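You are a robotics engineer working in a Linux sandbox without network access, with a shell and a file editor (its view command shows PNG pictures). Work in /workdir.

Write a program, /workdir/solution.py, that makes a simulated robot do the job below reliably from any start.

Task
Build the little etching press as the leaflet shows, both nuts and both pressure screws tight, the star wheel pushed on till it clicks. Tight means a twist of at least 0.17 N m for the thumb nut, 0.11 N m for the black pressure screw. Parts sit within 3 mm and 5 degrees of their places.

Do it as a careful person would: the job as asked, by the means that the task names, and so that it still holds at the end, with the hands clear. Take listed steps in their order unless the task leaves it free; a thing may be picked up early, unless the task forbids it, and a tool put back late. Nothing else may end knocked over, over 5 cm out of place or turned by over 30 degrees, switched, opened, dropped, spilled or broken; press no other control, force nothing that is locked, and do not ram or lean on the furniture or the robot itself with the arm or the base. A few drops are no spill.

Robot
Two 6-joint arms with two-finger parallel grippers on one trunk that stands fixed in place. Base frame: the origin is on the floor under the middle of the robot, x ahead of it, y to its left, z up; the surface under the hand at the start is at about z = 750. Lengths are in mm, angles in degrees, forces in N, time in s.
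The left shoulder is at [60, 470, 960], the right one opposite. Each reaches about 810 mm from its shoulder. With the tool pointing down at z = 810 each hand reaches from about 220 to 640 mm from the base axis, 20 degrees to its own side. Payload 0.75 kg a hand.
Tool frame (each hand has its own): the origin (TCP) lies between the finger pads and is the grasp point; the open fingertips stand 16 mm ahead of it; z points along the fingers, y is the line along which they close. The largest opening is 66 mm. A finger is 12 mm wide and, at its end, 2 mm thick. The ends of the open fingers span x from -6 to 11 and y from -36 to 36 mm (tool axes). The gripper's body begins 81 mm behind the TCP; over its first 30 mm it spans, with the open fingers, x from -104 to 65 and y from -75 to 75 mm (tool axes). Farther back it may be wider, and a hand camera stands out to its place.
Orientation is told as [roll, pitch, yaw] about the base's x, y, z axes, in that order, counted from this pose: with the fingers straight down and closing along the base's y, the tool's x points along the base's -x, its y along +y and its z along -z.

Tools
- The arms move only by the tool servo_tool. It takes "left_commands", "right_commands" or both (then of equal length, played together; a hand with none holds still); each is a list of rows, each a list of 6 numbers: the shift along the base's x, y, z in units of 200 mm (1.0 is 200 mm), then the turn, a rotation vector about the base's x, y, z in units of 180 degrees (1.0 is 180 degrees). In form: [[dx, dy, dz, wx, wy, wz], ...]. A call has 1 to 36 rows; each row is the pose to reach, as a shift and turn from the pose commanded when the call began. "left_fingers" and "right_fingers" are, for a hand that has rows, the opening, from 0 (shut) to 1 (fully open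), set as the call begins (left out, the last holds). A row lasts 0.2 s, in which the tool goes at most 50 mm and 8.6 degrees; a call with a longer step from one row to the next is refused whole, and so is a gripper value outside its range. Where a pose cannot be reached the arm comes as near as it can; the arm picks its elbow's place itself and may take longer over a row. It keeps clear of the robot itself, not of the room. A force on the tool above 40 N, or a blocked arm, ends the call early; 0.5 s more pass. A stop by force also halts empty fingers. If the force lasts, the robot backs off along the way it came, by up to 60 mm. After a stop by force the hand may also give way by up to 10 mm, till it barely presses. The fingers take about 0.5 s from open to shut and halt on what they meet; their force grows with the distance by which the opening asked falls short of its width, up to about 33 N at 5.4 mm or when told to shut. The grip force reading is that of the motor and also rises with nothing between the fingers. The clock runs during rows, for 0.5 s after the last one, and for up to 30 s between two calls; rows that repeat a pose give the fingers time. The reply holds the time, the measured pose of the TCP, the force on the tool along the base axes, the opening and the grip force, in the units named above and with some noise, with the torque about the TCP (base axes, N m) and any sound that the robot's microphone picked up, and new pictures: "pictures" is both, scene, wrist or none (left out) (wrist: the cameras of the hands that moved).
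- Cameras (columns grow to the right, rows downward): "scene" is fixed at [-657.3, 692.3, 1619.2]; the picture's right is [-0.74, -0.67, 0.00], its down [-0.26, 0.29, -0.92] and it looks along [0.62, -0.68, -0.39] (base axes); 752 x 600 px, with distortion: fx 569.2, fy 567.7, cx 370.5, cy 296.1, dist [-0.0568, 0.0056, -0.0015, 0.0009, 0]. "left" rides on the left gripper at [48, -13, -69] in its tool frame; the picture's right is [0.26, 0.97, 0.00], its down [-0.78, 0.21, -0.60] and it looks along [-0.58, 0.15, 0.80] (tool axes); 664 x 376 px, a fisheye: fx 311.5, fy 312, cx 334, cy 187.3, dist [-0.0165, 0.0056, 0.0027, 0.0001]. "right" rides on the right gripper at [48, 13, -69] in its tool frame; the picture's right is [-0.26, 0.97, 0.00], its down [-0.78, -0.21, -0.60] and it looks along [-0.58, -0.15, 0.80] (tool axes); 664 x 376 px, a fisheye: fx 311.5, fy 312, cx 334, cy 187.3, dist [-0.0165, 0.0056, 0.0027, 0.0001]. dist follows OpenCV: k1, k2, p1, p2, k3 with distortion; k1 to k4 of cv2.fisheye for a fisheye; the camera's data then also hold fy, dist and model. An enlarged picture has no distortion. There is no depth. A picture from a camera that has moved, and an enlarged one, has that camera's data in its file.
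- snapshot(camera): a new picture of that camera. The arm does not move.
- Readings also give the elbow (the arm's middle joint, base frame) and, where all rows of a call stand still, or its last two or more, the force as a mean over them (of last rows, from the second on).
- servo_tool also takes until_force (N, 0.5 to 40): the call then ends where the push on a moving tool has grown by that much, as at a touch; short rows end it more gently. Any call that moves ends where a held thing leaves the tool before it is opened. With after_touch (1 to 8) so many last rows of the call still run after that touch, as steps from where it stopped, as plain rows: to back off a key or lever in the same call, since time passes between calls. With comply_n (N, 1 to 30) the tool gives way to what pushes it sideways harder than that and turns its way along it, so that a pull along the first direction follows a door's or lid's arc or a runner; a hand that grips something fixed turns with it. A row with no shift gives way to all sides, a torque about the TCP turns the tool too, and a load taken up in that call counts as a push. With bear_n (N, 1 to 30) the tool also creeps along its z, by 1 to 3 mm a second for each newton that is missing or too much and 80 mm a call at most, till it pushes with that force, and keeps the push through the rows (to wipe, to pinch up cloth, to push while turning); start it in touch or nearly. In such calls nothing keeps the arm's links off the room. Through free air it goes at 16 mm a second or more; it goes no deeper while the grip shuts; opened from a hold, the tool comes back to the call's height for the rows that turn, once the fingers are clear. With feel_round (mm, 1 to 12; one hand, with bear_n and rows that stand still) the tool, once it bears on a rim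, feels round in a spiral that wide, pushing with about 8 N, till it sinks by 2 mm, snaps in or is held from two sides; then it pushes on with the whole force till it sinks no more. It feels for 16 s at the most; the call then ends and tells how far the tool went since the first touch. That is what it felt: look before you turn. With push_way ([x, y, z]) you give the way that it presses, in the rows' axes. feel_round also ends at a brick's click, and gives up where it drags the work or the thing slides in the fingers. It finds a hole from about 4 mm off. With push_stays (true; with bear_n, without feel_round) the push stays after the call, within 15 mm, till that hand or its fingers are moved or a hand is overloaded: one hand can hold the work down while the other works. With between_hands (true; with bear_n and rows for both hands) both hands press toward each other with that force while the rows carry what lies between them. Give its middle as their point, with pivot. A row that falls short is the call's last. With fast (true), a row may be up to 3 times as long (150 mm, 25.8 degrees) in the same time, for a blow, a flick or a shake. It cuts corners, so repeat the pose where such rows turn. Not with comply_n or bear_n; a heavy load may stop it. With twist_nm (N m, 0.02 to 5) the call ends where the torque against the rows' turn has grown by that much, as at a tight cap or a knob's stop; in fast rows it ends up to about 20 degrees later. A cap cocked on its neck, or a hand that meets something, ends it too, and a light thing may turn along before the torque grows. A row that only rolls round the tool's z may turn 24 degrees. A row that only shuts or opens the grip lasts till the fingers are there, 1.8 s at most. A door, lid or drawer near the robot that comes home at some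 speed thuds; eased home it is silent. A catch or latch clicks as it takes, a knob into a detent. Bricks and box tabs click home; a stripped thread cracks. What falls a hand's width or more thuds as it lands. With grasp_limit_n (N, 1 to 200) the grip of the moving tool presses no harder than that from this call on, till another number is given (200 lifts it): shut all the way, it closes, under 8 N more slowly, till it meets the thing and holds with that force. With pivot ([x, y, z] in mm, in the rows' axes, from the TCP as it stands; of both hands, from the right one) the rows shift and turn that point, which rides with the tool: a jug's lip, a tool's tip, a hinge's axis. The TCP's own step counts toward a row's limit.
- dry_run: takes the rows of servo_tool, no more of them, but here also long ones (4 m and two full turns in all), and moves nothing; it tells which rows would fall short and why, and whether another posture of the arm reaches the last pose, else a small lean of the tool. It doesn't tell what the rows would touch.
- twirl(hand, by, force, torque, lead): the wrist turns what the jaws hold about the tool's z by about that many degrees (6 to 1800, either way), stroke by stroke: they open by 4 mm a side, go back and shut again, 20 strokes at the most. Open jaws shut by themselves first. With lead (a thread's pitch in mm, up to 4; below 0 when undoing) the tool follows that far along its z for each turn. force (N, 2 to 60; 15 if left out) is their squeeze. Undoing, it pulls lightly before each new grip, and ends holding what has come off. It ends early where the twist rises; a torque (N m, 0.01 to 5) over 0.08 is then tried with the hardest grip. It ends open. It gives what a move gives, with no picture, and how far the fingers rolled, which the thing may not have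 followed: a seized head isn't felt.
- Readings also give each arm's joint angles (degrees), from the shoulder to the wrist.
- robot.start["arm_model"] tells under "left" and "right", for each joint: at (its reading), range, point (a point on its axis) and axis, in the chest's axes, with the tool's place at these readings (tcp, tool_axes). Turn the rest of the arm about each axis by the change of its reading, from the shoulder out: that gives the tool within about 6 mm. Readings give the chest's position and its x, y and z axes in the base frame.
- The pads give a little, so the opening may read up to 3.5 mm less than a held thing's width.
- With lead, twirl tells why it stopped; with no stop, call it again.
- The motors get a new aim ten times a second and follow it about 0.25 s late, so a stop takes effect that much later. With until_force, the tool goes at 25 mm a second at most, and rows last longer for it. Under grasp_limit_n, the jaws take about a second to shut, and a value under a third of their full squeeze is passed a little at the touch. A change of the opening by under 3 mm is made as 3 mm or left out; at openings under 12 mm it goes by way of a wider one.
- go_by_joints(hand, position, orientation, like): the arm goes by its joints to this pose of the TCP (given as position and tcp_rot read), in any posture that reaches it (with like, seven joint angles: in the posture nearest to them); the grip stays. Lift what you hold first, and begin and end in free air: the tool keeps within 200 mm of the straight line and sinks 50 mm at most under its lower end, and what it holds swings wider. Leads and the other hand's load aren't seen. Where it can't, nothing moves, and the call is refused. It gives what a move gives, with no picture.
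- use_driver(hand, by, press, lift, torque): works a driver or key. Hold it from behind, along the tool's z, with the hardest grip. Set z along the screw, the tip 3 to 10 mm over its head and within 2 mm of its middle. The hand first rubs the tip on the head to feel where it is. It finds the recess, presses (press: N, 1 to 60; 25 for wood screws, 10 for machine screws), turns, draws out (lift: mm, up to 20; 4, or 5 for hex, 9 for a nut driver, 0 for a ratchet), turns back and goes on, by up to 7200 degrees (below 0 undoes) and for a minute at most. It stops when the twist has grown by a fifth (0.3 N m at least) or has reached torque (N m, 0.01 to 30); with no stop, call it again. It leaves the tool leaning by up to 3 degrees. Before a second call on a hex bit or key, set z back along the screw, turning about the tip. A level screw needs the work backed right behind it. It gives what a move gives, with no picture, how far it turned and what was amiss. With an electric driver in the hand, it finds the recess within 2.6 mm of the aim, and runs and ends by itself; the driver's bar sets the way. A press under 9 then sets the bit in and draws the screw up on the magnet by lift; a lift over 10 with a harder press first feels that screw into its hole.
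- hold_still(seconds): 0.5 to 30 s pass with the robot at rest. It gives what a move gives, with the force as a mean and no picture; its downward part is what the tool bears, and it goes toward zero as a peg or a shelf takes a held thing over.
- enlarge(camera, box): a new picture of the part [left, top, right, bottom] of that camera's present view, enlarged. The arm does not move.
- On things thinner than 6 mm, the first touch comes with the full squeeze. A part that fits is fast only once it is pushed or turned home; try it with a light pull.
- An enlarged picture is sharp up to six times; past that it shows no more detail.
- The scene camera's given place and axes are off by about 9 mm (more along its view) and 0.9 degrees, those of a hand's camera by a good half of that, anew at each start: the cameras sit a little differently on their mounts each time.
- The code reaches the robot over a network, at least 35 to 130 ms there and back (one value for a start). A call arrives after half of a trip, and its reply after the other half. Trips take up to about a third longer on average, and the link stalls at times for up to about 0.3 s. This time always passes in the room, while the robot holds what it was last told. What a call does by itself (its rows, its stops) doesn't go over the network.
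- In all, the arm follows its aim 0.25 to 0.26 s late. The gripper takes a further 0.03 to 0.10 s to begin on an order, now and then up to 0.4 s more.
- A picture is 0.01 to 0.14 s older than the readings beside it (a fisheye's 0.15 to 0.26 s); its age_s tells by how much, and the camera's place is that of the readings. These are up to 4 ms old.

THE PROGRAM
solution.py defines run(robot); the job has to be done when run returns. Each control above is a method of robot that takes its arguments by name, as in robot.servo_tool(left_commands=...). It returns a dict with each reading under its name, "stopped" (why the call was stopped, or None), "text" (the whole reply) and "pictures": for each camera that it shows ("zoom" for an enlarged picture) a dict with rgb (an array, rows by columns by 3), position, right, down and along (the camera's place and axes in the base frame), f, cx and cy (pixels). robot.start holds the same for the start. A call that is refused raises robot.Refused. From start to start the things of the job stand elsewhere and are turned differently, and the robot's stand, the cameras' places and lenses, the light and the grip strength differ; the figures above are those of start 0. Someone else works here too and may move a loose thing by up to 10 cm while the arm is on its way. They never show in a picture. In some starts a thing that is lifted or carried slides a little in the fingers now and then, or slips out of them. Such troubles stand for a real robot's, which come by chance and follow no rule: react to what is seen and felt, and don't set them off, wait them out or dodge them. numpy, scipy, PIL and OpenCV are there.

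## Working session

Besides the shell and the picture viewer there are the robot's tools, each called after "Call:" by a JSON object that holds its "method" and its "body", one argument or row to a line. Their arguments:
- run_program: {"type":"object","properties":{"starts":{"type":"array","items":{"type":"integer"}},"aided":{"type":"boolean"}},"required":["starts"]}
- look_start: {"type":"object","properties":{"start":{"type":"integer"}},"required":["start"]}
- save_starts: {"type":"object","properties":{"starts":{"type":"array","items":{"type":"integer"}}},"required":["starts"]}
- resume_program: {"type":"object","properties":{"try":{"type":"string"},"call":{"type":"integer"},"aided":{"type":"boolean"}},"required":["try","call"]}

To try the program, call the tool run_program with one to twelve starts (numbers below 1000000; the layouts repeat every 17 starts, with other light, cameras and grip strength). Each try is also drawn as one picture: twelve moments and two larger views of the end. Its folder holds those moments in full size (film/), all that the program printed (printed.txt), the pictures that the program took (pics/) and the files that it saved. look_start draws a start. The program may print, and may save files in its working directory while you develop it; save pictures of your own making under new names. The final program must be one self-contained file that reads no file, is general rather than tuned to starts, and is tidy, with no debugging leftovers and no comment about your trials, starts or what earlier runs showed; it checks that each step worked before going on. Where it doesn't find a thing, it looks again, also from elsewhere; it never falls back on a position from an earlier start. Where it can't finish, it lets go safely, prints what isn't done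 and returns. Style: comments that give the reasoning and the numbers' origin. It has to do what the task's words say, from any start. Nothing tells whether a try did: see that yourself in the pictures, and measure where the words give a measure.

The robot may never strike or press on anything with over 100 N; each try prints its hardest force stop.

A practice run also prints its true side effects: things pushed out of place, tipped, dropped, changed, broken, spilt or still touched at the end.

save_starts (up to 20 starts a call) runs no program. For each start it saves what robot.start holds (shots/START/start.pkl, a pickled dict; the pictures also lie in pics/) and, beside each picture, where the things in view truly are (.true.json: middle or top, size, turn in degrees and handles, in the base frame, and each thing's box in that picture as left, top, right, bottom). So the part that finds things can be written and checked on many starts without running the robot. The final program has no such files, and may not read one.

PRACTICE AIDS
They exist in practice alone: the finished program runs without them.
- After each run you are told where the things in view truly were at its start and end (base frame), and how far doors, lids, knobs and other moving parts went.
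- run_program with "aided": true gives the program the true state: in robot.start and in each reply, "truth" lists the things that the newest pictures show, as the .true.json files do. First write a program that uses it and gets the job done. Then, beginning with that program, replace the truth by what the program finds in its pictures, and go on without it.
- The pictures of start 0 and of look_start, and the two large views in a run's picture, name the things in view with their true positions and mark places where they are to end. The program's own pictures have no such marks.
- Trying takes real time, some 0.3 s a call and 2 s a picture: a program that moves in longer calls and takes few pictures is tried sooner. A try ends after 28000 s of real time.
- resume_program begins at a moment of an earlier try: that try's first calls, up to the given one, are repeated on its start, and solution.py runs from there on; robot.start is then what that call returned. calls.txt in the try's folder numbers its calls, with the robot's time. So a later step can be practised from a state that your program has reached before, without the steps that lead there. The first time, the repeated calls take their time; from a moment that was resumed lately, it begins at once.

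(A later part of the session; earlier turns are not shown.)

Call:
{"method": "run_program", "body": {
  "starts": [102,103,107,108,109,110,111,112,113,114,115,118],
  "aided": true
}}

```text
start 102: the program ran to its end; ended at 2689 s after 1648 calls; force stops 0; side effects: none; picture: runs/050_start102/film.png
truly, at the start (base frame, mm): short bearing block middle [449.0, 49.0, 766.0], turned -59.0 degrees; tall bearing block middle [352.0, 3.0, 773.0], turned 55.0 degrees; guide roller middle [480.0, 190.0, 775.0], turned -90.0 degrees; short bearing block middle [378.0, 246.0, 766.0], turned 168.0 degrees; tall bearing block middle [437.0, -532.0, 763.0], turned 170.0 degrees; guide roller middle [480.0, 255.0, 775.0], turned -90.0 degrees; lower roller middle [485.0, 100.0, 782.0], turned -90.0 degrees; long-shafted roller middle [484.0, -300.0, 782.0], turned -90.0 degrees; little press bed middle [610.0, 180.0, 773.0], turned -90.0 degrees; felt pad middle [385.0, -100.0, 772.0], turned -90.0 degrees; crosshead middle [500.0, -395.0, 773.0], turned -90.0 degrees; thumb nut middle [363.0, -420.0, 767.0], turned 47.0 degrees; thumb nut middle [365.0, -319.0, 767.0], turned 104.0 degrees; black pressure screw middle [417.0, -415.0, 774.0], turned 58.0 degrees; black pressure screw middle [594.0, -508.0, 774.0], turned 44.0 degrees; little star wheel middle [612.0, -345.0, 778.0], turned -90.0 degrees
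truly, at the end (base frame, mm): short bearing block middle [517.0, -100.0, 782.0], turned 90.0 degrees; tall bearing block middle [517.0, -100.0, 852.0], turned 90.0 degrees; guide roller middle [554.0, -28.0, 799.0], turned -90.0 degrees; guide roller middle [556.0, -172.0, 799.0], turned -90.0 degrees; lower roller middle [557.0, -100.0, 792.0], turned -90.0 degrees; long-shafted roller middle [547.0, -100.0, 835.0], turned -90.0 degrees; little press bed middle [557.0, -99.0, 811.0], turned -91.0 degrees; felt pad middle [557.0, -99.0, 818.0], turned -91.0 degrees; crosshead middle [556.0, -100.0, 873.0], turned 90.0 degrees; thumb nut middle [595.0, -121.0, 884.0], turned 132.0 degrees; thumb nut middle [517.0, -79.0, 884.0], turned -143.0 degrees; black pressure screw middle [595.0, -100.0, 891.0], turned 171.0 degrees; black pressure screw middle [517.0, -101.0, 891.0], turned -164.0 degrees; little star wheel middle [489.0, -100.0, 835.0], turned 90.0 degrees; blue t-shirt middle [542.0, 691.0, 760.0], its own corners (two of the hem, then the upper outer ends) [[342.0, 841.0, 752.0], [365.0, 530.0, 752.0], [655.0, 479.0, 754.0], [639.0, 864.0, 751.0]], the middle of its top edge [650.0, 691.0, 752.0], 56% lying open
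The press is built.

start 103: the program ran to its end; ended at 2900 s after 1794 calls; force stops 0; side effects: none; picture: runs/050_start103/film.png
truly, at the start (base frame, mm): short bearing block middle [370.0, 195.0, 766.0], turned -117.0 degrees; tall bearing block middle [418.0, -37.0, 773.0], turned -103.0 degrees; guide roller middle [480.0, 340.0, 775.0], turned -90.0 degrees; short bearing block middle [549.0, 464.0, 766.0], turned -176.0 degrees; tall bearing block middle [404.0, -283.0, 773.0], turned -76.0 degrees; guide roller middle [480.0, 405.0, 775.0], turned -90.0 degrees; lower roller middle [485.0, 250.0, 782.0], turned -90.0 degrees; long-shafted roller middle [484.0, -150.0, 782.0], turned -90.0 degrees; little press bed middle [610.0, 330.0, 773.0], turned -90.0 degrees; felt pad middle [385.0, 50.0, 772.0], turned -90.0 degrees; crosshead middle [500.0, -245.0, 773.0], turned -90.0 degrees; thumb nut middle [442.0, 46.0, 767.0], turned 15.0 degrees; thumb nut middle [353.0, -42.0, 767.0], turned -89.0 degrees; black pressure screw middle [383.0, -128.0, 774.0], turned -119.0 degrees; black pressure screw middle [670.0, -284.0, 774.0], turned 73.0 degrees; little star wheel middle [612.0, -195.0, 778.0], turned -90.0 degrees
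truly, at the end (base frame, mm): guide roller middle [559.0, 119.0, 799.0], turned -90.0 degrees; short bearing block middle [519.0, 47.0, 782.0], turned -90.0 degrees; tall bearing block middle [520.0, 47.0, 852.0], turned 90.0 degrees; guide roller middle [557.0, -25.0, 799.0], turned -90.0 degrees; lower roller middle [558.0, 47.0, 792.0], turned 90.0 degrees; long-shafted roller middle [550.0, 47.0, 835.0], turned -90.0 degrees; little press bed middle [558.0, 47.0, 811.0], turned -90.0 degrees; felt pad middle [559.0, 47.0, 818.0], turned -90.0 degrees; crosshead middle [558.0, 47.0, 873.0], turned 91.0 degrees; thumb nut middle [597.0, 26.0, 884.0], turned -32.0 degrees; thumb nut middle [519.0, 68.0, 884.0], turned -71.0 degrees; black pressure screw middle [519.0, 47.0, 891.0], turned 130.0 degrees; black pressure screw middle [597.0, 48.0, 891.0], turned 73.0 degrees; little star wheel middle [491.0, 47.0, 835.0], turned 90.0 degrees
The press is built.

start 107: the program ran to its end; ended at 3328 s after 2093 calls; force stops 0; side effects: none; picture: runs/050_start107/film.png
truly, at the start (base frame, mm): short bearing block middle [343.0, 143.0, 766.0], turned -9.0 degrees; tall bearing block middle [365.0, -444.0, 759.0], turned 39.0 degrees; guide roller middle [480.0, 290.0, 775.0], turned -90.0 degrees; short bearing block middle [371.0, 341.0, 766.0], turned -78.0 degrees; tall bearing block middle [469.0, -155.0, 773.0], turned 23.0 degrees; guide roller middle [480.0, 355.0, 775.0], turned -90.0 degrees; lower roller middle [485.0, 200.0, 782.0], turned -90.0 degrees; long-shafted roller middle [484.0, -200.0, 782.0], turned -90.0 degrees; little press bed middle [610.0, 280.0, 773.0], turned -90.0 degrees; felt pad middle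 [385.0, 0.0, 772.0], turned -90.0 degrees; crosshead middle [500.0, -295.0, 773.0], turned -90.0 degrees; thumb nut middle [458.0, -397.0, 767.0], turned 167.0 degrees; thumb nut middle [441.0, -110.0, 767.0], turned 156.0 degrees; black pressure screw middle [625.0, -423.0, 774.0], turned -124.0 degrees; black pressure screw middle [575.0, -150.0, 774.0], turned -91.0 degrees; little star wheel middle [632.0, -332.0, 778.0], turned -178.0 degrees
truly, at the end (base frame, mm): guide roller middle [558.0, -74.0, 799.0], turned -91.0 degrees; short bearing block middle [520.0, -1.0, 782.0], turned -91.0 degrees; tall bearing block middle [520.0, -1.0, 852.0], turned 89.0 degrees; guide roller middle [560.0, 70.0, 799.0], turned -91.0 degrees; lower roller middle [558.0, -2.0, 792.0], turned -91.0 degrees; long-shafted roller middle [550.0, -1.0, 835.0], turned -91.0 degrees; little press bed middle [560.0, -2.0, 811.0], turned -90.0 degrees; felt pad middle [560.0, -3.0, 818.0], turned -92.0 degrees; crosshead middle [559.0, -2.0, 873.0], turned -91.0 degrees; thumb nut middle [598.0, -23.0, 884.0], turned 30.0 degrees; thumb nut middle [521.0, 20.0, 884.0], turned -173.0 degrees; black pressure screw middle [598.0, -3.0, 891.0], turned 118.0 degrees; black pressure screw middle [520.0, -2.0, 891.0], turned 88.0 degrees; little star wheel middle [492.0, 0.0, 835.0], turned 90.0 degrees; blue t-shirt middle [542.0, 791.0, 760.0], its own corners (two of the hem, then the upper outer ends) [[342.0, 941.0, 752.0], [365.0, 630.0, 752.0], [655.0, 579.0, 754.0], [639.0, 964.0, 751.0]], the middle of its top edge [650.0, 791.0, 752.0], 56% lying open
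The press is built.

start 108: the program ran to its end; ended at 2124 s after 1173 calls; force stops 0; side effects: none; picture: runs/050_start108/film.png
truly, at the start (base frame, mm): short bearing block middle [392.0, 25.0, 766.0], turned 6.0 degrees; tall bearing block middle [298.0, -453.0, 773.0], turned 166.0 degrees; guide roller middle [380.0, 190.0, 775.0], turned -90.0 degrees; short bearing block middle [258.0, 254.0, 766.0], turned -108.0 degrees; tall bearing block middle [244.0, -510.0, 773.0], turned -144.0 degrees; guide roller middle [380.0, 255.0, 775.0], turned -90.0 degrees; lower roller middle [385.0, 100.0, 782.0], turned -90.0 degrees; long-shafted roller middle [385.0, -300.0, 782.0], turned -90.0 degrees; little press bed middle [510.0, 180.0, 773.0], turned -90.0 degrees; felt pad middle [285.0, -100.0, 772.0], turned -90.0 degrees; crosshead middle [400.0, -395.0, 773.0], turned -90.0 degrees; thumb nut middle [309.0, -367.0, 767.0], turned -70.0 degrees; thumb nut middle [360.0, -174.0, 767.0], turned 144.0 degrees; black pressure screw middle [381.0, -225.0, 774.0], turned -99.0 degrees; black pressure screw middle [532.0, -493.0, 774.0], turned -54.0 degrees; little star wheel middle [515.0, -271.0, 778.0], turned 87.0 degrees
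truly, at the end (base frame, mm): short bearing block middle [494.0, -101.0, 782.0], turned 90.0 degrees; guide roller middle [455.0, -173.0, 799.0], turned -90.0 degrees; short bearing block middle [416.0, -101.0, 782.0], turned -90.0 degrees; tall bearing block middle [417.0, -100.0, 852.0], turned 90.0 degrees; guide roller middle [456.0, -29.0, 799.0], turned -90.0 degrees; lower roller middle [455.0, -101.0, 792.0], turned 90.0 degrees; long-shafted roller middle [447.0, -100.0, 835.0], turned -90.0 degrees; little press bed middle [455.0, -100.0, 811.0], turned -90.0 degrees; felt pad middle [456.0, -99.0, 818.0], turned 89.0 degrees; crosshead middle [456.0, -100.0, 873.0], turned -90.0 degrees; thumb nut middle [417.0, -79.0, 884.0], turned -100.0 degrees; thumb nut middle [494.0, -122.0, 884.0], turned 131.0 degrees; black pressure screw middle [417.0, -100.0, 891.0], turned -171.0 degrees; black pressure screw middle [495.0, -100.0, 891.0], turned -176.0 degrees; little star wheel middle [388.0, -100.0, 835.0], turned -90.0 degrees; blue t-shirt middle [442.0, 691.0, 760.0], its own corners (two of the hem, then the upper outer ends) [[242.0, 842.0, 752.0], [265.0, 530.0, 752.0], [554.0, 479.0, 754.0], [539.0, 864.0, 751.0]], the middle of its top edge [550.0, 692.0, 752.0], 56% lying open
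The press is built.

start 109: the program ran to its end; ended at 2762 s after 1736 calls; force stops 0; side effects: none; picture: runs/050_start109/film.png
truly, at the start (base frame, mm): short bearing block middle [351.0, 79.0, 766.0], turned 121.0 degrees; tall bearing block middle [328.0, -115.0, 773.0], turned 153.0 degrees; guide roller middle [380.0, 290.0, 775.0], turned -90.0 degrees; short bearing block middle [452.0, 241.0, 766.0], turned -20.0 degrees; tall bearing block middle [413.0, -409.0, 773.0], turned -33.0 degrees; guide roller middle [380.0, 355.0, 775.0], turned -90.0 degrees; lower roller middle [385.0, 200.0, 782.0], turned -90.0 degrees; long-shafted roller middle [384.0, -200.0, 782.0], turned -90.0 degrees; little press bed middle [510.0, 280.0, 773.0], turned -90.0 degrees; felt pad middle [285.0, 0.0, 772.0], turned -90.0 degrees; crosshead middle [400.0, -295.0, 773.0], turned -90.0 degrees; thumb nut middle [522.0, -430.0, 759.0], turned 13.0 degrees; thumb nut middle [326.0, -365.0, 767.0], turned 139.0 degrees; black pressure screw middle [229.0, -479.0, 764.0], turned 84.0 degrees; black pressure screw middle [486.0, -349.0, 774.0], turned -50.0 degrees; little star wheel middle [512.0, -245.0, 778.0], turned -90.0 degrees
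truly, at the end (base frame, mm): tall bearing block middle [419.0, 1.0, 852.0], turned -90.0 degrees; guide roller middle [457.0, 73.0, 799.0], turned -90.0 degrees; lower roller middle [459.0, 1.0, 792.0], turned 90.0 degrees; long-shafted roller middle [449.0, 1.0, 835.0], turned -90.0 degrees; little press bed middle [459.0, 0.0, 811.0], turned 90.0 degrees; felt pad middle [460.0, 1.0, 818.0], turned -91.0 degrees; crosshead middle [457.0, 0.0, 873.0], turned 90.0 degrees; thumb nut middle [497.0, -20.0, 884.0], turned 67.0 degrees; thumb nut middle [419.0, 22.0, 884.0], turned 52.0 degrees; black pressure screw middle [418.0, 0.0, 891.0], turned 0.0 degrees; black pressure screw middle [496.0, 0.0, 891.0], turned 168.0 degrees; little star wheel middle [322.0, 12.0, 780.0], turned 84.0 degrees; blue t-shirt middle [442.0, 791.0, 760.0], its own corners (two of the hem, then the upper outer ends) [[242.0, 942.0, 752.0], [265.0, 630.0, 752.0], [555.0, 579.0, 754.0], [539.0, 964.0, 751.0]], the middle of its top edge [550.0, 791.0, 752.0], 56% lying open
Stopped, as the star wheel is nowhere to be seen. Not done: star wheel, last look at bed and felt

start 110: the program ran to its end; ended at 2261 s after 1280 calls; force stops 0; side effects: none; picture: runs/050_start110/film.png
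truly, at the start (base frame, mm): short bearing block middle [405.0, 246.0, 766.0], turned 46.0 degrees; tall bearing block middle [257.0, -260.0, 773.0], turned -129.0 degrees; guide roller middle [380.0, 390.0, 775.0], turned -90.0 degrees; short bearing block middle [284.0, 451.0, 766.0], turned 25.0 degrees; tall bearing block middle [412.0, -258.0, 773.0], turned -35.0 degrees; guide roller middle [380.0, 455.0, 775.0], turned -90.0 degrees; lower roller middle [385.0, 300.0, 782.0], turned -90.0 degrees; long-shafted roller middle [384.0, -100.0, 782.0], turned -90.0 degrees; little press bed middle [510.0, 380.0, 773.0], turned -90.0 degrees; felt pad middle [285.0, 100.0, 772.0], turned -90.0 degrees; crosshead middle [400.0, -195.0, 773.0], turned -90.0 degrees; thumb nut middle [330.0, 3.0, 767.0], turned 143.0 degrees; thumb nut middle [246.0, -75.0, 767.0], turned -72.0 degrees; black pressure screw middle [286.0, -185.0, 774.0], turned -176.0 degrees; black pressure screw middle [499.0, -257.0, 774.0], turned -179.0 degrees; little star wheel middle [512.0, -145.0, 778.0], turned -90.0 degrees
truly, at the end (base frame, mm): short bearing block middle [419.0, 98.0, 782.0], turned -90.0 degrees; tall bearing block middle [419.0, 98.0, 852.0], turned 90.0 degrees; guide roller middle [460.0, 170.0, 799.0], turned -90.0 degrees; guide roller middle [459.0, 26.0, 799.0], turned 90.0 degrees; lower roller middle [459.0, 98.0, 792.0], turned -90.0 degrees; long-shafted roller middle [448.0, 98.0, 835.0], turned -91.0 degrees; little press bed middle [457.0, 98.0, 811.0], turned 89.0 degrees; felt pad middle [459.0, 98.0, 818.0], turned 89.0 degrees; crosshead middle [458.0, 97.0, 873.0], turned -90.0 degrees; thumb nut middle [419.0, 119.0, 884.0], turned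 -87.0 degrees; black pressure screw middle [419.0, 97.0, 891.0], turned -175.0 degrees; little star wheel middle [389.0, 99.0, 835.0], turned -90.0 degrees
The press is built.

start 111: the program ran to its end; ended at 2681 s after 1573 calls; force stops 0; side effects: none; picture: runs/050_start111/film.png
truly, at the start (base frame, mm): short bearing block middle [414.0, 277.0, 766.0], turned 147.0 degrees; tall bearing block middle [327.0, 32.0, 773.0], turned -133.0 degrees; guide roller middle [430.0, 440.0, 775.0], turned -90.0 degrees; short bearing block middle [468.0, 542.0, 766.0], turned -141.0 degrees; tall bearing block middle [287.0, 232.0, 772.0], turned -179.0 degrees; guide roller middle [430.0, 505.0, 775.0], turned -90.0 degrees; lower roller middle [435.0, 350.0, 782.0], turned -90.0 degrees; long-shafted roller middle [435.0, -50.0, 782.0], turned -90.0 degrees; little press bed middle [560.0, 430.0, 773.0], turned -90.0 degrees; felt pad middle [335.0, 150.0, 772.0], turned -90.0 degrees; crosshead middle [450.0, -145.0, 773.0], turned -90.0 degrees; thumb nut middle [385.0, 48.0, 767.0], turned -178.0 degrees; thumb nut middle [329.0, -282.0, 762.0], turned 178.0 degrees; black pressure screw middle [315.0, -154.0, 774.0], turned -71.0 degrees; black pressure screw middle [710.0, -212.0, 760.0], turned -72.0 degrees; little star wheel middle [562.0, -95.0, 778.0], turned -90.0 degrees
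truly, at the end (base frame, mm): short bearing block middle [468.0, 150.0, 782.0], turned 90.0 degrees; tall bearing block middle [468.0, 150.0, 852.0], turned 90.0 degrees; guide roller middle [507.0, 222.0, 799.0], turned -90.0 degrees; tall bearing block middle [546.0, 150.0, 852.0], turned -90.0 degrees; guide roller middle [505.0, 78.0, 799.0], turned 90.0 degrees; lower roller middle [508.0, 150.0, 792.0], turned -90.0 degrees; long-shafted roller middle [498.0, 150.0, 835.0], turned -91.0 degrees; little press bed middle [507.0, 150.0, 811.0], turned -90.0 degrees; felt pad middle [508.0, 151.0, 818.0], turned -89.0 degrees; crosshead middle [506.0, 149.0, 873.0], turned -90.0 degrees; thumb nut middle [546.0, 129.0, 884.0], turned -102.0 degrees; thumb nut middle [468.0, 171.0, 884.0], turned -48.0 degrees; black pressure screw middle [545.0, 149.0, 891.0], turned 167.0 degrees; black pressure screw middle [467.0, 149.0, 891.0], turned -126.0 degrees; little star wheel middle [440.0, 150.0, 835.0], turned 90.0 degrees
truly, parts that move: wet room sliding door slides from 0 (shut) to 1060 (open) mm: 1060 at the start, 1060 to 1060 on the way, 1060 at the end
The press is built.

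start 112: the program ran to its end; ended at 2495 s after 1327 calls; force stops 0; side effects: none; picture: runs/050_start112/film.png
truly, at the start (base frame, mm): short bearing block middle [349.0, 241.0, 766.0], turned 136.0 degrees; tall bearing block middle [289.0, -69.0, 773.0], turned -107.0 degrees; guide roller middle [430.0, 440.0, 775.0], turned -90.0 degrees; short bearing block middle [343.0, 445.0, 766.0], turned -84.0 degrees; tall bearing block middle [483.0, -288.0, 759.0], turned -42.0 degrees; guide roller middle [430.0, 505.0, 775.0], turned -90.0 degrees; lower roller middle [435.0, 350.0, 782.0], turned -90.0 degrees; long-shafted roller middle [434.0, -50.0, 782.0], turned -90.0 degrees; little press bed middle [560.0, 430.0, 773.0], turned -90.0 degrees; felt pad middle [335.0, 150.0, 772.0], turned -90.0 degrees; crosshead middle [450.0, -145.0, 773.0], turned -90.0 degrees; thumb nut middle [394.0, -244.0, 767.0], turned -174.0 degrees; thumb nut middle [345.0, -171.0, 767.0], turned -115.0 degrees; black pressure screw middle [349.0, 37.0, 774.0], turned 141.0 degrees; black pressure screw middle [533.0, -80.0, 774.0], turned -103.0 degrees; little star wheel middle [600.0, -241.0, 778.0], turned 175.0 degrees
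truly, at the end (base frame, mm): short bearing block middle [468.0, 150.0, 782.0], turned -90.0 degrees; tall bearing block middle [546.0, 150.0, 852.0], turned -90.0 degrees; guide roller middle [508.0, 221.0, 799.0], turned -90.0 degrees; tall bearing block middle [468.0, 150.0, 852.0], turned 90.0 degrees; guide roller middle [506.0, 78.0, 799.0], turned 90.0 degrees; lower roller middle [508.0, 150.0, 792.0], turned -90.0 degrees; long-shafted roller middle [497.0, 150.0, 835.0], turned -90.0 degrees; little press bed middle [508.0, 148.0, 811.0], turned -89.0 degrees; felt pad middle [509.0, 149.0, 818.0], turned 91.0 degrees; crosshead middle [506.0, 149.0, 873.0], turned 90.0 degrees; thumb nut middle [468.0, 171.0, 884.0], turned 125.0 degrees; thumb nut middle [546.0, 129.0, 884.0], turned -86.0 degrees; black pressure screw middle [545.0, 149.0, 891.0], turned 52.0 degrees; black pressure screw middle [467.0, 149.0, 891.0], turned -165.0 degrees; little star wheel middle [439.0, 150.0, 835.0], turned -88.0 degrees
The press is built.

start 113: the program ran to its end; ended at 2221 s after 1247 calls; force stops 0; side effects: none; picture: runs/050_start113/film.png
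truly, at the start (base frame, mm): short bearing block middle [338.0, 270.0, 766.0], turned -14.0 degrees; tall bearing block middle [313.0, 11.0, 773.0], turned 149.0 degrees; guide roller middle [380.0, 440.0, 775.0], turned -90.0 degrees; short bearing block middle [274.0, 496.0, 766.0], turned 4.0 degrees; tall bearing block middle [254.0, -38.0, 773.0], turned 74.0 degrees; guide roller middle [380.0, 505.0, 775.0], turned -90.0 degrees; lower roller middle [385.0, 350.0, 782.0], turned -90.0 degrees; long-shafted roller middle [384.0, -50.0, 782.0], turned -90.0 degrees; little press bed middle [510.0, 430.0, 773.0], turned -90.0 degrees; felt pad middle [285.0, 150.0, 772.0], turned -90.0 degrees; crosshead middle [400.0, -145.0, 773.0], turned -90.0 degrees; thumb nut middle [312.0, -289.0, 757.0], turned 78.0 degrees; thumb nut middle [398.0, -283.0, 757.0], turned 173.0 degrees; black pressure screw middle [439.0, -292.0, 764.0], turned -88.0 degrees; black pressure screw middle [485.0, -207.0, 775.0], turned 79.0 degrees; little star wheel middle [512.0, -95.0, 778.0], turned -90.0 degrees
truly, at the end (base frame, mm): tall bearing block middle [417.0, 150.0, 852.0], turned 90.0 degrees; guide roller middle [455.0, 222.0, 799.0], turned -90.0 degrees; short bearing block middle [417.0, 150.0, 782.0], turned -90.0 degrees; guide roller middle [456.0, 78.0, 799.0], turned 90.0 degrees; lower roller middle [455.0, 150.0, 792.0], turned -90.0 degrees; long-shafted roller middle [447.0, 150.0, 835.0], turned -90.0 degrees; little press bed middle [455.0, 150.0, 811.0], turned -90.0 degrees; felt pad middle [457.0, 151.0, 818.0], turned 90.0 degrees; crosshead middle [455.0, 150.0, 873.0], turned 90.0 degrees; thumb nut middle [416.0, 171.0, 884.0], turned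 -162.0 degrees; thumb nut middle [495.0, 129.0, 884.0], turned 127.0 degrees; black pressure screw middle [416.0, 149.0, 891.0], turned -87.0 degrees; black pressure screw middle [494.0, 150.0, 891.0], turned 160.0 degrees; little star wheel middle [388.0, 150.0, 835.0], turned 90.0 degrees
The press is built.

start 114: the program ran to its end; ended at 2502 s after 1435 calls; force stops 0; side effects: none; picture: runs/050_start114/film.png
truly, at the start (base frame, mm): short bearing block middle [259.0, 266.0, 766.0], turned -32.0 degrees; tall bearing block middle [383.0, -142.0, 773.0], turned -178.0 degrees; guide roller middle [380.0, 390.0, 775.0], turned -90.0 degrees; short bearing block middle [428.0, 503.0, 766.0], turned -149.0 degrees; tall bearing block middle [295.0, -17.0, 773.0], turned -90.0 degrees; guide roller middle [380.0, 455.0, 775.0], turned -90.0 degrees; lower roller middle [385.0, 300.0, 782.0], turned -90.0 degrees; long-shafted roller middle [384.0, -100.0, 782.0], turned -90.0 degrees; little press bed middle [510.0, 380.0, 773.0], turned -90.0 degrees; felt pad middle [285.0, 100.0, 772.0], turned -90.0 degrees; crosshead middle [400.0, -195.0, 773.0], turned -90.0 degrees; thumb nut middle [328.0, -267.0, 767.0], turned 27.0 degrees; thumb nut middle [266.0, -276.0, 767.0], turned -47.0 degrees; black pressure screw middle [273.0, -169.0, 774.0], turned 42.0 degrees; black pressure screw middle [484.0, -282.0, 774.0], turned 42.0 degrees; little star wheel middle [512.0, -145.0, 778.0], turned -90.0 degrees
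truly, at the end (base frame, mm): short bearing block middle [419.0, 99.0, 782.0], turned 90.0 degrees; tall bearing block middle [419.0, 100.0, 852.0], turned -90.0 degrees; guide roller middle [458.0, 171.0, 799.0], turned 90.0 degrees; tall bearing block middle [497.0, 99.0, 852.0], turned 90.0 degrees; guide roller middle [457.0, 28.0, 799.0], turned 90.0 degrees; lower roller middle [458.0, 99.0, 792.0], turned -90.0 degrees; long-shafted roller middle [449.0, 100.0, 835.0], turned -90.0 degrees; little press bed middle [459.0, 98.0, 811.0], turned -90.0 degrees; felt pad middle [459.0, 99.0, 818.0], turned 90.0 degrees; crosshead middle [457.0, 99.0, 873.0], turned -90.0 degrees; thumb nut middle [419.0, 121.0, 884.0], turned -176.0 degrees; thumb nut middle [496.0, 79.0, 884.0], turned 156.0 degrees; black pressure screw middle [496.0, 99.0, 891.0], turned -82.0 degrees; black pressure screw middle [418.0, 99.0, 891.0], turned -98.0 degrees; little star wheel middle [390.0, 100.0, 835.0], turned -90.0 degrees; blue t-shirt middle [442.0, 891.0, 760.0], its own corners (two of the hem, then the upper outer ends) [[242.0, 1042.0, 752.0], [265.0, 730.0, 752.0], [555.0, 679.0, 754.0], [540.0, 1064.0, 751.0]], the middle of its top edge [550.0, 891.0, 752.0], 56% lying open
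The press is built.

start 115: the program ran to its end; ended at 2260 s after 1238 calls; force stops 0; side effects: none; picture: runs/050_start115/film.png
truly, at the start (base frame, mm): short bearing block middle [356.0, 99.0, 766.0], turned -47.0 degrees; tall bearing block middle [355.0, -355.0, 759.0], turned -164.0 degrees; guide roller middle [380.0, 390.0, 775.0], turned -90.0 degrees; short bearing block middle [249.0, 331.0, 766.0], turned 11.0 degrees; tall bearing block middle [325.0, -216.0, 773.0], turned -71.0 degrees; guide roller middle [380.0, 455.0, 775.0], turned -90.0 degrees; lower roller middle [385.0, 300.0, 782.0], turned -90.0 degrees; long-shafted roller middle [385.0, -100.0, 782.0], turned -90.0 degrees; little press bed middle [510.0, 380.0, 773.0], turned -90.0 degrees; felt pad middle [285.0, 100.0, 772.0], turned -90.0 degrees; crosshead middle [400.0, -195.0, 773.0], turned -90.0 degrees; thumb nut middle [270.0, -239.0, 767.0], turned 82.0 degrees; thumb nut middle [276.0, -330.0, 759.0], turned 136.0 degrees; black pressure screw middle [301.0, -143.0, 774.0], turned -69.0 degrees; black pressure screw middle [506.0, -243.0, 774.0], turned 0.0 degrees; little star wheel middle [512.0, -145.0, 778.0], turned -90.0 degrees
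truly, at the end (base frame, mm): tall bearing block middle [418.0, 100.0, 852.0], turned -90.0 degrees; guide roller middle [458.0, 171.0, 799.0], turned -90.0 degrees; short bearing block middle [418.0, 99.0, 782.0], turned 90.0 degrees; guide roller middle [457.0, 27.0, 799.0], turned 90.0 degrees; lower roller middle [457.0, 99.0, 792.0], turned -90.0 degrees; long-shafted roller middle [448.0, 99.0, 835.0], turned -90.0 degrees; little press bed middle [458.0, 99.0, 811.0], turned -90.0 degrees; felt pad middle [458.0, 100.0, 818.0], turned 90.0 degrees; crosshead middle [456.0, 99.0, 873.0], turned -90.0 degrees; thumb nut middle [418.0, 120.0, 884.0], turned -172.0 degrees; thumb nut middle [496.0, 78.0, 884.0], turned -76.0 degrees; black pressure screw middle [495.0, 99.0, 891.0], turned -170.0 degrees; black pressure screw middle [417.0, 99.0, 891.0], turned -174.0 degrees; little star wheel middle [390.0, 99.0, 835.0], turned -89.0 degrees
The press is built.

start 118: the program ran to its end; ended at 2738 s after 1761 calls; force stops 0; side effects: none; picture: runs/050_start118/film.png
truly, at the start (base frame, mm): short bearing block middle [346.0, 129.0, 766.0], turned 123.0 degrees; tall bearing block middle [428.0, -400.0, 773.0], turned -147.0 degrees; guide roller middle [480.0, 290.0, 775.0], turned -90.0 degrees; short bearing block middle [361.0, 351.0, 766.0], turned -114.0 degrees; tall bearing block middle [347.0, -415.0, 772.0], turned 87.0 degrees; guide roller middle [480.0, 355.0, 775.0], turned -90.0 degrees; lower roller middle [485.0, 200.0, 782.0], turned -90.0 degrees; long-shafted roller middle [485.0, -200.0, 782.0], turned -90.0 degrees; little press bed middle [610.0, 280.0, 773.0], turned -90.0 degrees; felt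 pad middle [385.0, 0.0, 772.0], turned -90.0 degrees; crosshead middle [500.0, -295.0, 773.0], turned -90.0 degrees; thumb nut middle [374.0, -272.0, 767.0], turned -117.0 degrees; thumb nut middle [613.0, -430.0, 759.0], turned 102.0 degrees; black pressure screw middle [345.0, -316.0, 774.0], turned 83.0 degrees; black pressure screw middle [576.0, -362.0, 774.0], turned 32.0 degrees; little star wheel middle [666.0, -335.0, 778.0], turned 89.0 degrees
truly, at the end (base frame, mm): short bearing block middle [600.0, 2.0, 782.0], turned 90.0 degrees; tall bearing block middle [600.0, 3.0, 852.0], turned 90.0 degrees; guide roller middle [562.0, 74.0, 799.0], turned -90.0 degrees; tall bearing block middle [522.0, 3.0, 852.0], turned -90.0 degrees; guide roller middle [561.0, -70.0, 799.0], turned -90.0 degrees; lower roller middle [562.0, 2.0, 792.0], turned 90.0 degrees; long-shafted roller middle [552.0, 3.0, 835.0], turned -90.0 degrees; little press bed middle [561.0, 3.0, 811.0], turned -90.0 degrees; felt pad middle [564.0, -2.0, 818.0], turned -91.0 degrees; crosshead middle [560.0, 2.0, 873.0], turned -90.0 degrees; thumb nut middle [600.0, -19.0, 884.0], turned -103.0 degrees; thumb nut middle [522.0, 23.0, 884.0], turned -153.0 degrees; black pressure screw middle [599.0, 2.0, 891.0], turned 170.0 degrees; black pressure screw middle [521.0, 1.0, 891.0], turned -179.0 degrees; little star wheel middle [491.0, 2.0, 834.0], turned -89.0 degrees; blue t-shirt middle [542.0, 791.0, 760.0], its own corners (two of the hem, then the upper outer ends) [[342.0, 942.0, 752.0], [365.0, 630.0, 752.0], [654.0, 579.0, 754.0], [639.0, 964.0, 751.0]], the middle of its top edge [650.0, 792.0, 752.0], 56% lying open
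Stopped, as the star wheel is on its shaft, but has not been heard to click. Not done: star wheel, last look at bed and felt
```

```bash
cd /workdir; for k in 109 118; do echo "=== $k"; awk '/SAVED near pressure/{f=1} f' runs/050_start$k/notes.txt | grep -v " pic \|adrift" | cut -c1-230 | head -120; done
```

```text
=== 109
207| SAVED near pressure screw 17 1333 t 2312.3 2038.8 MB 222
207| plan star wheel [  57.03 -246.07   13.21] take [inf  0.] finish [24.67 24.61] direct [  inf 25.66] best [  inf 25.66]
207| take right star wheel lean 44.9 t 2038.8
208|   locate star wheel [0.28, 0.69, 0.69, 0.69, 0.69] 0.6 396 moved [ 2.23  1.97  0.41  0.03  0.17 -0.03] at [  59.31 -244.11   13.63] TRUE [  59 -244   13] yaw -90.0 tilt 0
208|   near 20 [ 1.55  0.2   0.09 -0.17  0.05  0.43]
208|   locate star wheel [0.76, 0.76, 0.76, 0.76, 0.76] 0.61 382 moved [ 0.29 -0.3  -0.6  -0.24 -0.08  0.15] at [  59.57 -244.34   13.03] TRUE [  59 -244   13] yaw -90.0 tilt 0
208|   near 7 [ 0.64 -0.01  0.7  -0.18 -0.16  0.17]
208|   at [-0.05 -0.1  -1.16 -0.05  0.05 -0.25]
208|   shut 19.6 21.0 32.7 [ 0.2   0.47 -0.62 -0.1   0.16 -0.38]
208|   lifted 26.0 [1.2  0.97 3.79]
209|   inspect star wheel 3 0.69 254 slid [-0.61 -0.03 -0.25 -0.19 -0.02 -0.01] w 19.6 at [  58.76 -245.23   35.59] TRUE [  58 -245   36] yaw -90.0 tilt 1
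209| put [25.1] True [-44.86   0.99  70.2 ] lean 46.68
209| TROUBLE the right arm was stopped: stopped in row 16 (right hand): the held thing left the tool; the commanded pose is now the measured one
210| identify [-129.2    8.3    5. ] [('star ', None), ('press', None)]
212| identify [-140.67   11.63    5.  ] [('star ', None), ('press', None)]
212| identify [122.58 -95.25   5.  ] [('star ', None), ('press', None)]
214| identify [-159.88   24.86    5.  ] [('star ', None), ('press', None)]
215| identify [-132.6     4.95    5.  ] [('star ', None), ('press', None)]
215| identify [105.44  -5.24   5.  ] [('star ', None), ('press', None)]
216| identify [-35.08 -97.47   5.  ] [('star ', None), ('press', None)]
217| identify [-138.33   13.93    5.  ] [('star ', None), ('press', None)]
218| identify [126.56 101.01   5.  ] [('star ', None), ('press', None)]
219| identify [-141.99   11.07    5.  ] [('star ', None), ('press', None)]
220| identify [-87.88  73.22   5.  ] [('star ', None), ('press', None)]
221| identify [ -24.3  -105.44    5.  ] [('star ', None), ('press', None)]
221| identify [  39.71 -612.96    5.  ] [('star ', None), ('press', None)]
222| identify [  69.31 -606.82    5.  ] [('star ', None), ('press', None)]
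222| identify [ 111.22 -601.41    5.  ] [('star ', None), ('press', None)]
222| identify [ 176.76 -216.88    5.  ] [('star ', None), ('press', None)]
223| identify [  11.38 -113.55    5.  ] [('star ', None), ('press', None)]
223| identify [  91.91 -619.19    5.  ] [('star ', None)]
223| identify [ 174.17 -222.15    5.  ] [('star ', None), ('press', None)]
224| identify [ -13.91 -604.77    5.  ] [('star ', None), ('press', None)]
224| identify [-121.66 -636.35    5.  ] [('star ', None)]
225| identify [  18.08 -106.92    5.  ] [('star ', None), ('press', None)]
226| identify [-136.5     6.16    5.  ] [('star ', None), ('press', None)]
227| identify [-146.69   22.39    5.  ] [('star ', None), ('press', None)]
227| identify [-107.88  -92.46    5.  ] [('star ', None), ('press', None)]
228| identify [-136.24    2.84    5.  ] [('star ', None), ('press', None)]
231| identify [-138.25   12.55    5.  ] [('star ', None), ('press', None)]
232| identify [-140.45   11.07    5.  ] [('star ', None), ('press', None)]
233| identify [128.71 -95.56   5.  ] [('star ', None), ('press', None)]
234| identify [-132.59    4.97    5.  ] [('star ', None), ('press', None)]
236| identify [-132.01   15.34    5.  ] [('star ', None), ('press', None)]
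236| identify [-42.09 -96.86   5.  ] [('star ', None), ('press', None)]
237| identify [-136.86   13.55    5.  ] [('star ', None), ('press', None)]
238| identify [-142.03   11.51    5.  ] [('star ', None), ('press', None)]
239| identify [-96.39  60.84   5.  ] [('star ', None), ('press', None)]
240| identify [-82.55  93.5    5.  ] [('star ', None), ('press', None)]
240| identify [-116.84  100.06    5.  ] [('star ', None), ('press', None)]
241| identify [ -38.54 -600.37    5.  ] [('star ', None), ('press', None)]
242| identify [ -93.1  -601.35    5.  ] [('star ', None), ('press', None)]
242| identify [ -32.38 -602.63    5.  ] [('star ', None), ('press', None)]
242| identify [ -46.76 -610.52    5.  ] [('star ', None), ('press', None)]
243| identify [ -17.18 -110.99    5.  ] [('star ', None), ('press', None)]
243| identify [   9.89 -113.59    5.  ] [('star ', None), ('press', None)]
244| identify [-134.42 -629.52    5.  ] [('star ', None)]
246| identify [-138.09    7.32    5.  ] [('star ', None), ('press', None)]
246| identify [-161.38   23.24    5.  ] [('star ', None), ('press', None)]
247| identify [-72.04 -74.29   5.  ] [('star ', None), ('press', None)]
247| identify [-99.62 -83.93   5.  ] [('star ', None), ('press', None)]
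249| identify [-140.89    3.63    5.  ] [('star ', None), ('press', None)]
250| identify [-125.84    2.61    5.  ] [('star ', None), ('press', None)]
253| identify [-139.49   10.9     5.  ] [('star ', None), ('press', None)]
254| identify [-136.78    6.44    5.  ] [('star ', None), ('press', None)]
255| identify [-157.55   25.17    5.  ] [('star ', None), ('press', None)]
255| identify [ 127.95 -114.89    5.  ] [('star ', None)]
256| identify [-156.82   24.31    5.  ] [('star ', None), ('press', None)]
257| identify [-133.98    3.83    5.  ] [('star ', None), ('press', None)]
258| identify [  99.78 -104.94    5.  ] [('star ', None), ('press', None)]
259| identify [-35.86 -97.02   5.  ] [('star ', None), ('press', None)]
260| identify [-137.98   14.48    5.  ] [('star ', None), ('press', None)]
260| identify [105.63  93.75   5.  ] [('star ', None), ('press', None)]
261| identify [-142.97   11.2     5.  ] [('star ', None), ('press', None)]
262| identify [-98.66  80.42   5.  ] [('star ', None), ('press', None)]
263| identify [  -2.77 -101.94    5.  ] [('star ', None), ('press', None)]
264| identify [  14.33 -616.02    5.  ] [('star ', None), ('press', None)]
265| identify [ -74.14 -392.43    5.  ] [('star ', None), ('press', None)]
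265| identify [  82.38 -611.7     5.  ] [('star ', None), ('press', None)]
265| identify [ 147.84 -605.67    5.  ] [('star ', None), ('press', None)]
265| identify [ 172.87 -221.16    5.  ] [('star ', None), ('press', None)]
266| identify [   1.03 -112.7     5.  ] [('star ', None), ('press', None)]
266| identify [ 100.91 -611.12    5.  ] [('star ', None), ('press', None)]
267| identify [  -0.89 -615.15    5.  ] [('star ', None), ('press', None)]
268| identify [  16.66 -108.2     5.  ] [('star ', None), ('press', None)]
269| identify [-137.4     7.18    5.  ] [('star ', None), ('press', None)]
270| identify [-146.47   22.98    5.  ] [('star ', None), ('press', None)]
270| identify [-117.1  -101.78    5.  ] [('star ', None), ('press', None)]
271| identify [-136.76    4.37    5.  ] [('star ', None), ('press', None)]
=== 118
201| SAVED near pressure screw 17 1647 t 1650.3 2501.6 MB 226
201| plan star wheel [ 111.41 -335.65   12.63] take [ inf 0.06] finish [27.05 27.22] direct [  inf 27.78] best [  inf 27.78]
201| take right star wheel lean 29.81 t 2501.6
202|   locate star wheel [0.26, 0.79, 0.79, 0.79, 0.79] 0.63 436 moved [1.76 2.22 0.68 0.12 0.04 0.03] at [ 113.21 -333.49   13.31] TRUE [ 113 -334   13] yaw 89.0 tilt 0
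202|   near 20 [-0.56  0.07 -2.73 -0.04  0.06  0.35]
202|   locate star wheel [0.76, 0.76, 0.76, 0.76, 0.76] 0.62 414 moved [ 0.07 -0.32 -0.19  0.08  0.1   0.03] at [ 113.31 -333.84   13.12] TRUE [ 113 -334   13] yaw 89.0 tilt 0
202|   near 7 [ 0.02 -0.72 -0.6   0.01  0.03  0.37]
202|   at [-1.35  0.58 -0.81 -0.2  -0.27 -0.31]
202|   shut 19.5 21.0 33.1 [-1.49  0.39 -0.38 -0.05 -0.16 -0.23]
202|   lifted 26.0 [0.9  0.66 5.45]
202|   inspect star wheel 3 0.85 331 slid [ 0.13 -0.94 -0.32  0.16  0.07  0.53] w 19.5 at [ 112.08 -334.84   33.63] TRUE [ 112 -335   34] yaw 89.0 tilt 0
202| put [27.2] True [-46.99   1.25  70.2 ] lean 59.77
203|   inspect star wheel 3 0.74 330 slid [-0.02 -0.01 -0.06  0.16 -0.2   0.19] w 19.5 at [-98.56   2.24  72.3 ] TRUE [-99   2  72] yaw -89.0 tilt 90
203|   track [0.82, 0.82] 639 [ 2.87  2.32  0.13  0.01  0.01 -0.02] TRUE none
203|     in 29.0 [ 0.36 -0.93  0.32] [-0.07 -0.15 -0.06] [-4.1 -7.6  1. ]
203|     in 26.0 [-0.66  1.08  0.46] [-0.01 -0.14 -0.07] [-3.5 -7.1  1.7]
203|     in 23.5 [ 0.32 -0.47 -0.22] [-0.   -0.14 -0.17] [-3.4 -7.7  1.3]
203|     in 16.0 [-0.73 -0.69  0.24] [0.09 0.18 0.03] [-3.4 -6.8  1.2]
203|     in 13.73 [-0.69  0.14  0.05] [0.04 0.09 0.15] [-5.  -7.1  2.3]
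203|     in 11.42 [-1.48  0.16  0.07] [0.2  0.08 0.21] [-3.7 -4.8  2.4]
203|     in 9.9 [-1.67  0.11  0.48] [0.11 0.21 0.04] [-4.7 -7.6  1. ]
203|     in 8.57 [-0.94  0.55  0.66] [ 0.    0.13 -0.12] [-4. -7.  1.]
203|     in 6.51 [1.26 0.3  0.37] [0.23 0.21 0.32] [0.  0.8 0. ]
203|     in 2.26 [-1.67  0.62  0.4 ] [0.03 0.25 0.08] [-4.5 -6.6  1.3]
203|     in 0.93 [-1.31  0.38  0.42] [-0.02  0.16 -0.  ] [-5.  -6.7  1.4]
203|   inspect star wheel 3 0.76 330 slid [ 0.1   0.02 -0.19 -0.05 -0.19 -0.07] w 19.5 at [-66.34   1.48  71.07] TRUE [-67   1  70] yaw -90.0 tilt 90
203|     in 1.36 [0.06 0.24 0.41] [-0.15  0.23  0.3 ] [-5.   4.6  0.1]
203|     in 1.36 [ 0.45 -0.01  0.34] [-0.15  0.13  0.2 ] [-17.5  -7.1  -0.1]
203|     rocked 16 2.5 -1.0  19.5 [-7.2 11.2 -4.2]
203|     in -1.0 [-0.9   0.23  0.98] [ 0.23  0.01 -0.01] [-1.  -2.7  0.9]
204|   inspect star wheel 3 0.74 327 slid [-1.11  0.31 -1.28  2.56 -0.4   2.84] w 19.5 at [-65.9    1.08  70.96] TRUE [-66   1  71] yaw -89.0 tilt 90
204|     in 0.59 [-0.32 -0.13 -0.23] [ 0.18 -0.01  0.54] [-9.9 -7.4  0.9]
204|     in 0.59 [-0.26 -0.43 -0.18] [-0.21  0.08  0.54] [-12.6   0.5  -1.1]
204|     rocked 16 2.5 -0.96  19.5 [-9.1 11.5 -3.5]
204|     in -0.96 [-0.88  0.86  0.13] [0.02 0.12 0.09] [-2.1 -4.7  1.5]
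204|   inspect star wheel 3 0.76 329 slid [-1.03  0.22 -0.79  1.61  0.8   1.76] w 19.5 at [-65.32   1.6   70.37] TRUE [-66   1  70] yaw -90.0 tilt 91
204|     in 0.11 [-0.35  0.48  0.48] [0.08 0.3  0.14] [-12.9  -9.9   0.3]
204|     in 0.11 [-0.13  0.36  0.32] [0.14 0.2  0.12] [-18.8 -10.2  -0.1]
204|     rocked 16 4 -1.99  19.8 [-8.5 13.2 -4.8]
204|     in -1.99 [-0.41  0.61 -0.14] [0.16 0.   0.02] [-0.7  0.3 -0.4]
205|   inspect star wheel 3 0.74 321 slid [-1.07 -0.09 -0.35 -0.06  0.92  0.38] w 19.8 at [-63.15   1.56  70.02] TRUE [-63   1  70] yaw -90.0 tilt 91
205| hold 31 0.83 36.06
205|     in -1.78 [-0.37 -0.23 -0.73] [-0.2   0.02  0.26] [-5.7  1.2 -4.4]
205|     in -1.78 [-0.25 -0.41 -0.61] [-0.15  0.02  0.35] [-14.4   0.6  -1.2]
205|     rocked 16 2.5 -2.13  19.8 [-11.9   9.3  -4.3]
205|     in -2.13 [-3.47  1.86 -0.22] [-0.13  0.15  0.05] [ 0.9  1.6 -2.6]
206|   inspect star wheel 3 0.74 327 slid [-0.19  0.07 -0.15 -0.14  0.74 -0.49] w 19.8 at [-65.44   2.76  70.53] TRUE [-66   3  70] yaw -90.0 tilt 90
206|     in 0.53 [ 0.7   0.33 -0.16] [-0.12  0.    0.02] [-1.8 11.3 -5.1]
206|     in 0.53 [1.03 0.24 0.08] [-0.11 -0.1   0.12] [-10.3   7.2  -4.2]
206|     rocked 16 4 -2.57  19.8 [-6.  12.5 -3.7]
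206|     in -2.57 [-0.41  0.13  0.42] [ 0.14  0.03 -0.05] [-4.4 -5.9  0.8]
206|   inspect star wheel 3 0.73 313 slid [-1.59  0.05 -1.35 -0.36  0.64 -1.38] w 19.8 at [-63.8    1.06  70.27] TRUE [-64   1  70] yaw -90.0 tilt 90
206|     in -1.2 [-0.81  0.53 -0.72] [-0.27 -0.27  0.16] [-5.5  3.6 -2.8]
206|     in -1.2 [-0.47  0.87 -0.81] [-0.06 -0.27  0.29] [-13.    8.1  -4.5]
206|     rocked 15 4 -3.08  20.0 [-8.8 11.7 -3.9]
206|     in -3.08 [-0.67  0.2  -0.24] [-0.18  0.15  0.24] [ 0.6  4.7 -1.1]
207|   inspect star wheel 3 0.72 301 slid [-1.85  0.19 -1.41  0.06  0.96 -1.19] w 19.8 at [-63.79   0.92  69.75] TRUE [-64   1  69] yaw -89.0 tilt 90
207|     in -1.28 [-0.92  0.64  0.04] [-0.2   0.04  0.15] [-12.1  -8.7   0.4]
207|     in -1.28 [-0.72  0.54 -0.06] [-0.15  0.04  0.13] [-12.5   3.5  -0.5]
207|     rocked 14 6 -2.12  20.0 [-5.7 12.1 -3.1]
207|     in -2.12 [-0.18  0.37  0.8 ] [-0.13 -0.17  0.43] [3.6 8.6 1.7]
207|   inspect star wheel 3 0.76 301 slid [-3.14 -0.04  0.53 -0.09  1.72  0.21] w 20.0 at [-63.33   1.29  68.62] TRUE [-64   1  68] yaw -90.0 tilt 91
207|     in -1.79 [-1.47 -0.18 -0.38] [-0.07 -0.46  0.5 ] [-2.8  4.9 -4.8]
207|     in -1.79 [-0.96 -0.44  0.37] [-0.24  0.07  0.38] [-18.3  -7.6  -1.8]
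207|     rocked 16 6 -3.49  19.7 [-9.2 11.5 -2.9]
207|     in -3.49 [-0.53  0.24  1.58] [-0.02 -0.22  0.11] [-2.   1.6  3.7]
210|   inspect star wheel 94 0.76 248 slid [-3.6   0.1  -0.11  0.3   0.96 -1.1 ] w 19.7 at [-63.07   1.18  69.12] TRUE [-64   1  69] yaw -89.0 tilt 91
210|     in -1.91 [-1.    0.43 -0.37] [-0.32 -0.04  0.45] [-10.9  -6.7  -0.5]
210|     in -1.91 [-0.53  0.58 -0.2 ] [0.02 0.05 0.25] [-17.6  -4.8   0.9]
210|     rocked 15 8 -10.59  3.5 [-3.8 13.7 -1.8]
210|     in -10.59 [-0.16  2.31 10.02] [ 0.58 -0.71 -0.09] [-6.3 -8.8  5.5]
210| TROUBLE the star wheel has left the hand
210|     in -10.43 [0.05 2.49 9.84] [ 0.36 -0.81  0.18] [-3.4  1.5  7.7]
210| hold 31 0.83 36.06
210|     in -11.48 [-0.62  2.37  9.83] [ 0.24 -0.8   0.12] [-15.   -9.6   6.5]
210|     in -11.48 [-0.11  2.27  9.73] [ 0.19 -0.79  0.24] [-16.1   2.5   7.7]
210|     rocked 15 8 -11.91  3.5 [-11.6   9.1   1.9]
210|     in -11.91 [-0.41  2.45  9.99] [ 0.59 -0.61  0.02] [-10.6 -12.2   6.9]
210| TROUBLE the star wheel has left the hand
210|     in -11.5 [0.03 2.48 9.66] [ 0.2  -0.9   0.43] [-0.8  3.5  8.5]
211|   locate star wheel [0.35, 0.35, 0.36, 0.39, 0.39] 0.25 258 moved [-0.23  0.17 -1.2  -3.36 -0.12 -0.82] at [-51.67   3.7   80.45] TRUE [-64   2  69] yaw -89.0 tilt 92
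```

```bash
cd /workdir; for k in 102 103 107 108 109 110 111 112 113 114 115 118; do echo "== $k"; grep -h "TROUBLE\|no way\|dry run" runs/050_start$k/notes.txt | cut -d'|' -f2 | sed -E 's/stopped in row [0-9]+ \([a-z]+ hand\): //' | cut -c1-80 | sed 's/\[.*//' | sort | uniq -c; done
```

```text
== 102
== 103
      1  TROUBLE the left arm was stopped: the held thing left the tool; the commanded p
      1  TROUBLE the pressure screw is not where it was
      1  TROUBLE the short bearing block is not where it was
== 107
      1  TROUBLE the crosshead lies otherwise than was planned for
== 108
== 109
      1  TROUBLE the right arm was stopped: the held thing left the tool; the commanded 
== 110
== 111
      1  TROUBLE the left arm was stopped: the held thing left the tool; the commanded p
== 112
== 113
      1  TROUBLE the fingers do not get to their place
      1  TROUBLE the pressure screw is not where it was
      1  no way 
== 114
      1  TROUBLE the left arm was stopped: the held thing left the tool; the commanded p
      1  TROUBLE the short bearing block is not where it was
== 115
== 118
      1  TROUBLE the right arm was stopped: the held thing left the tool; the commanded 
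      2  TROUBLE the star wheel has left the hand
      1  TROUBLE the thumb nut lies otherwise than was planned for
```

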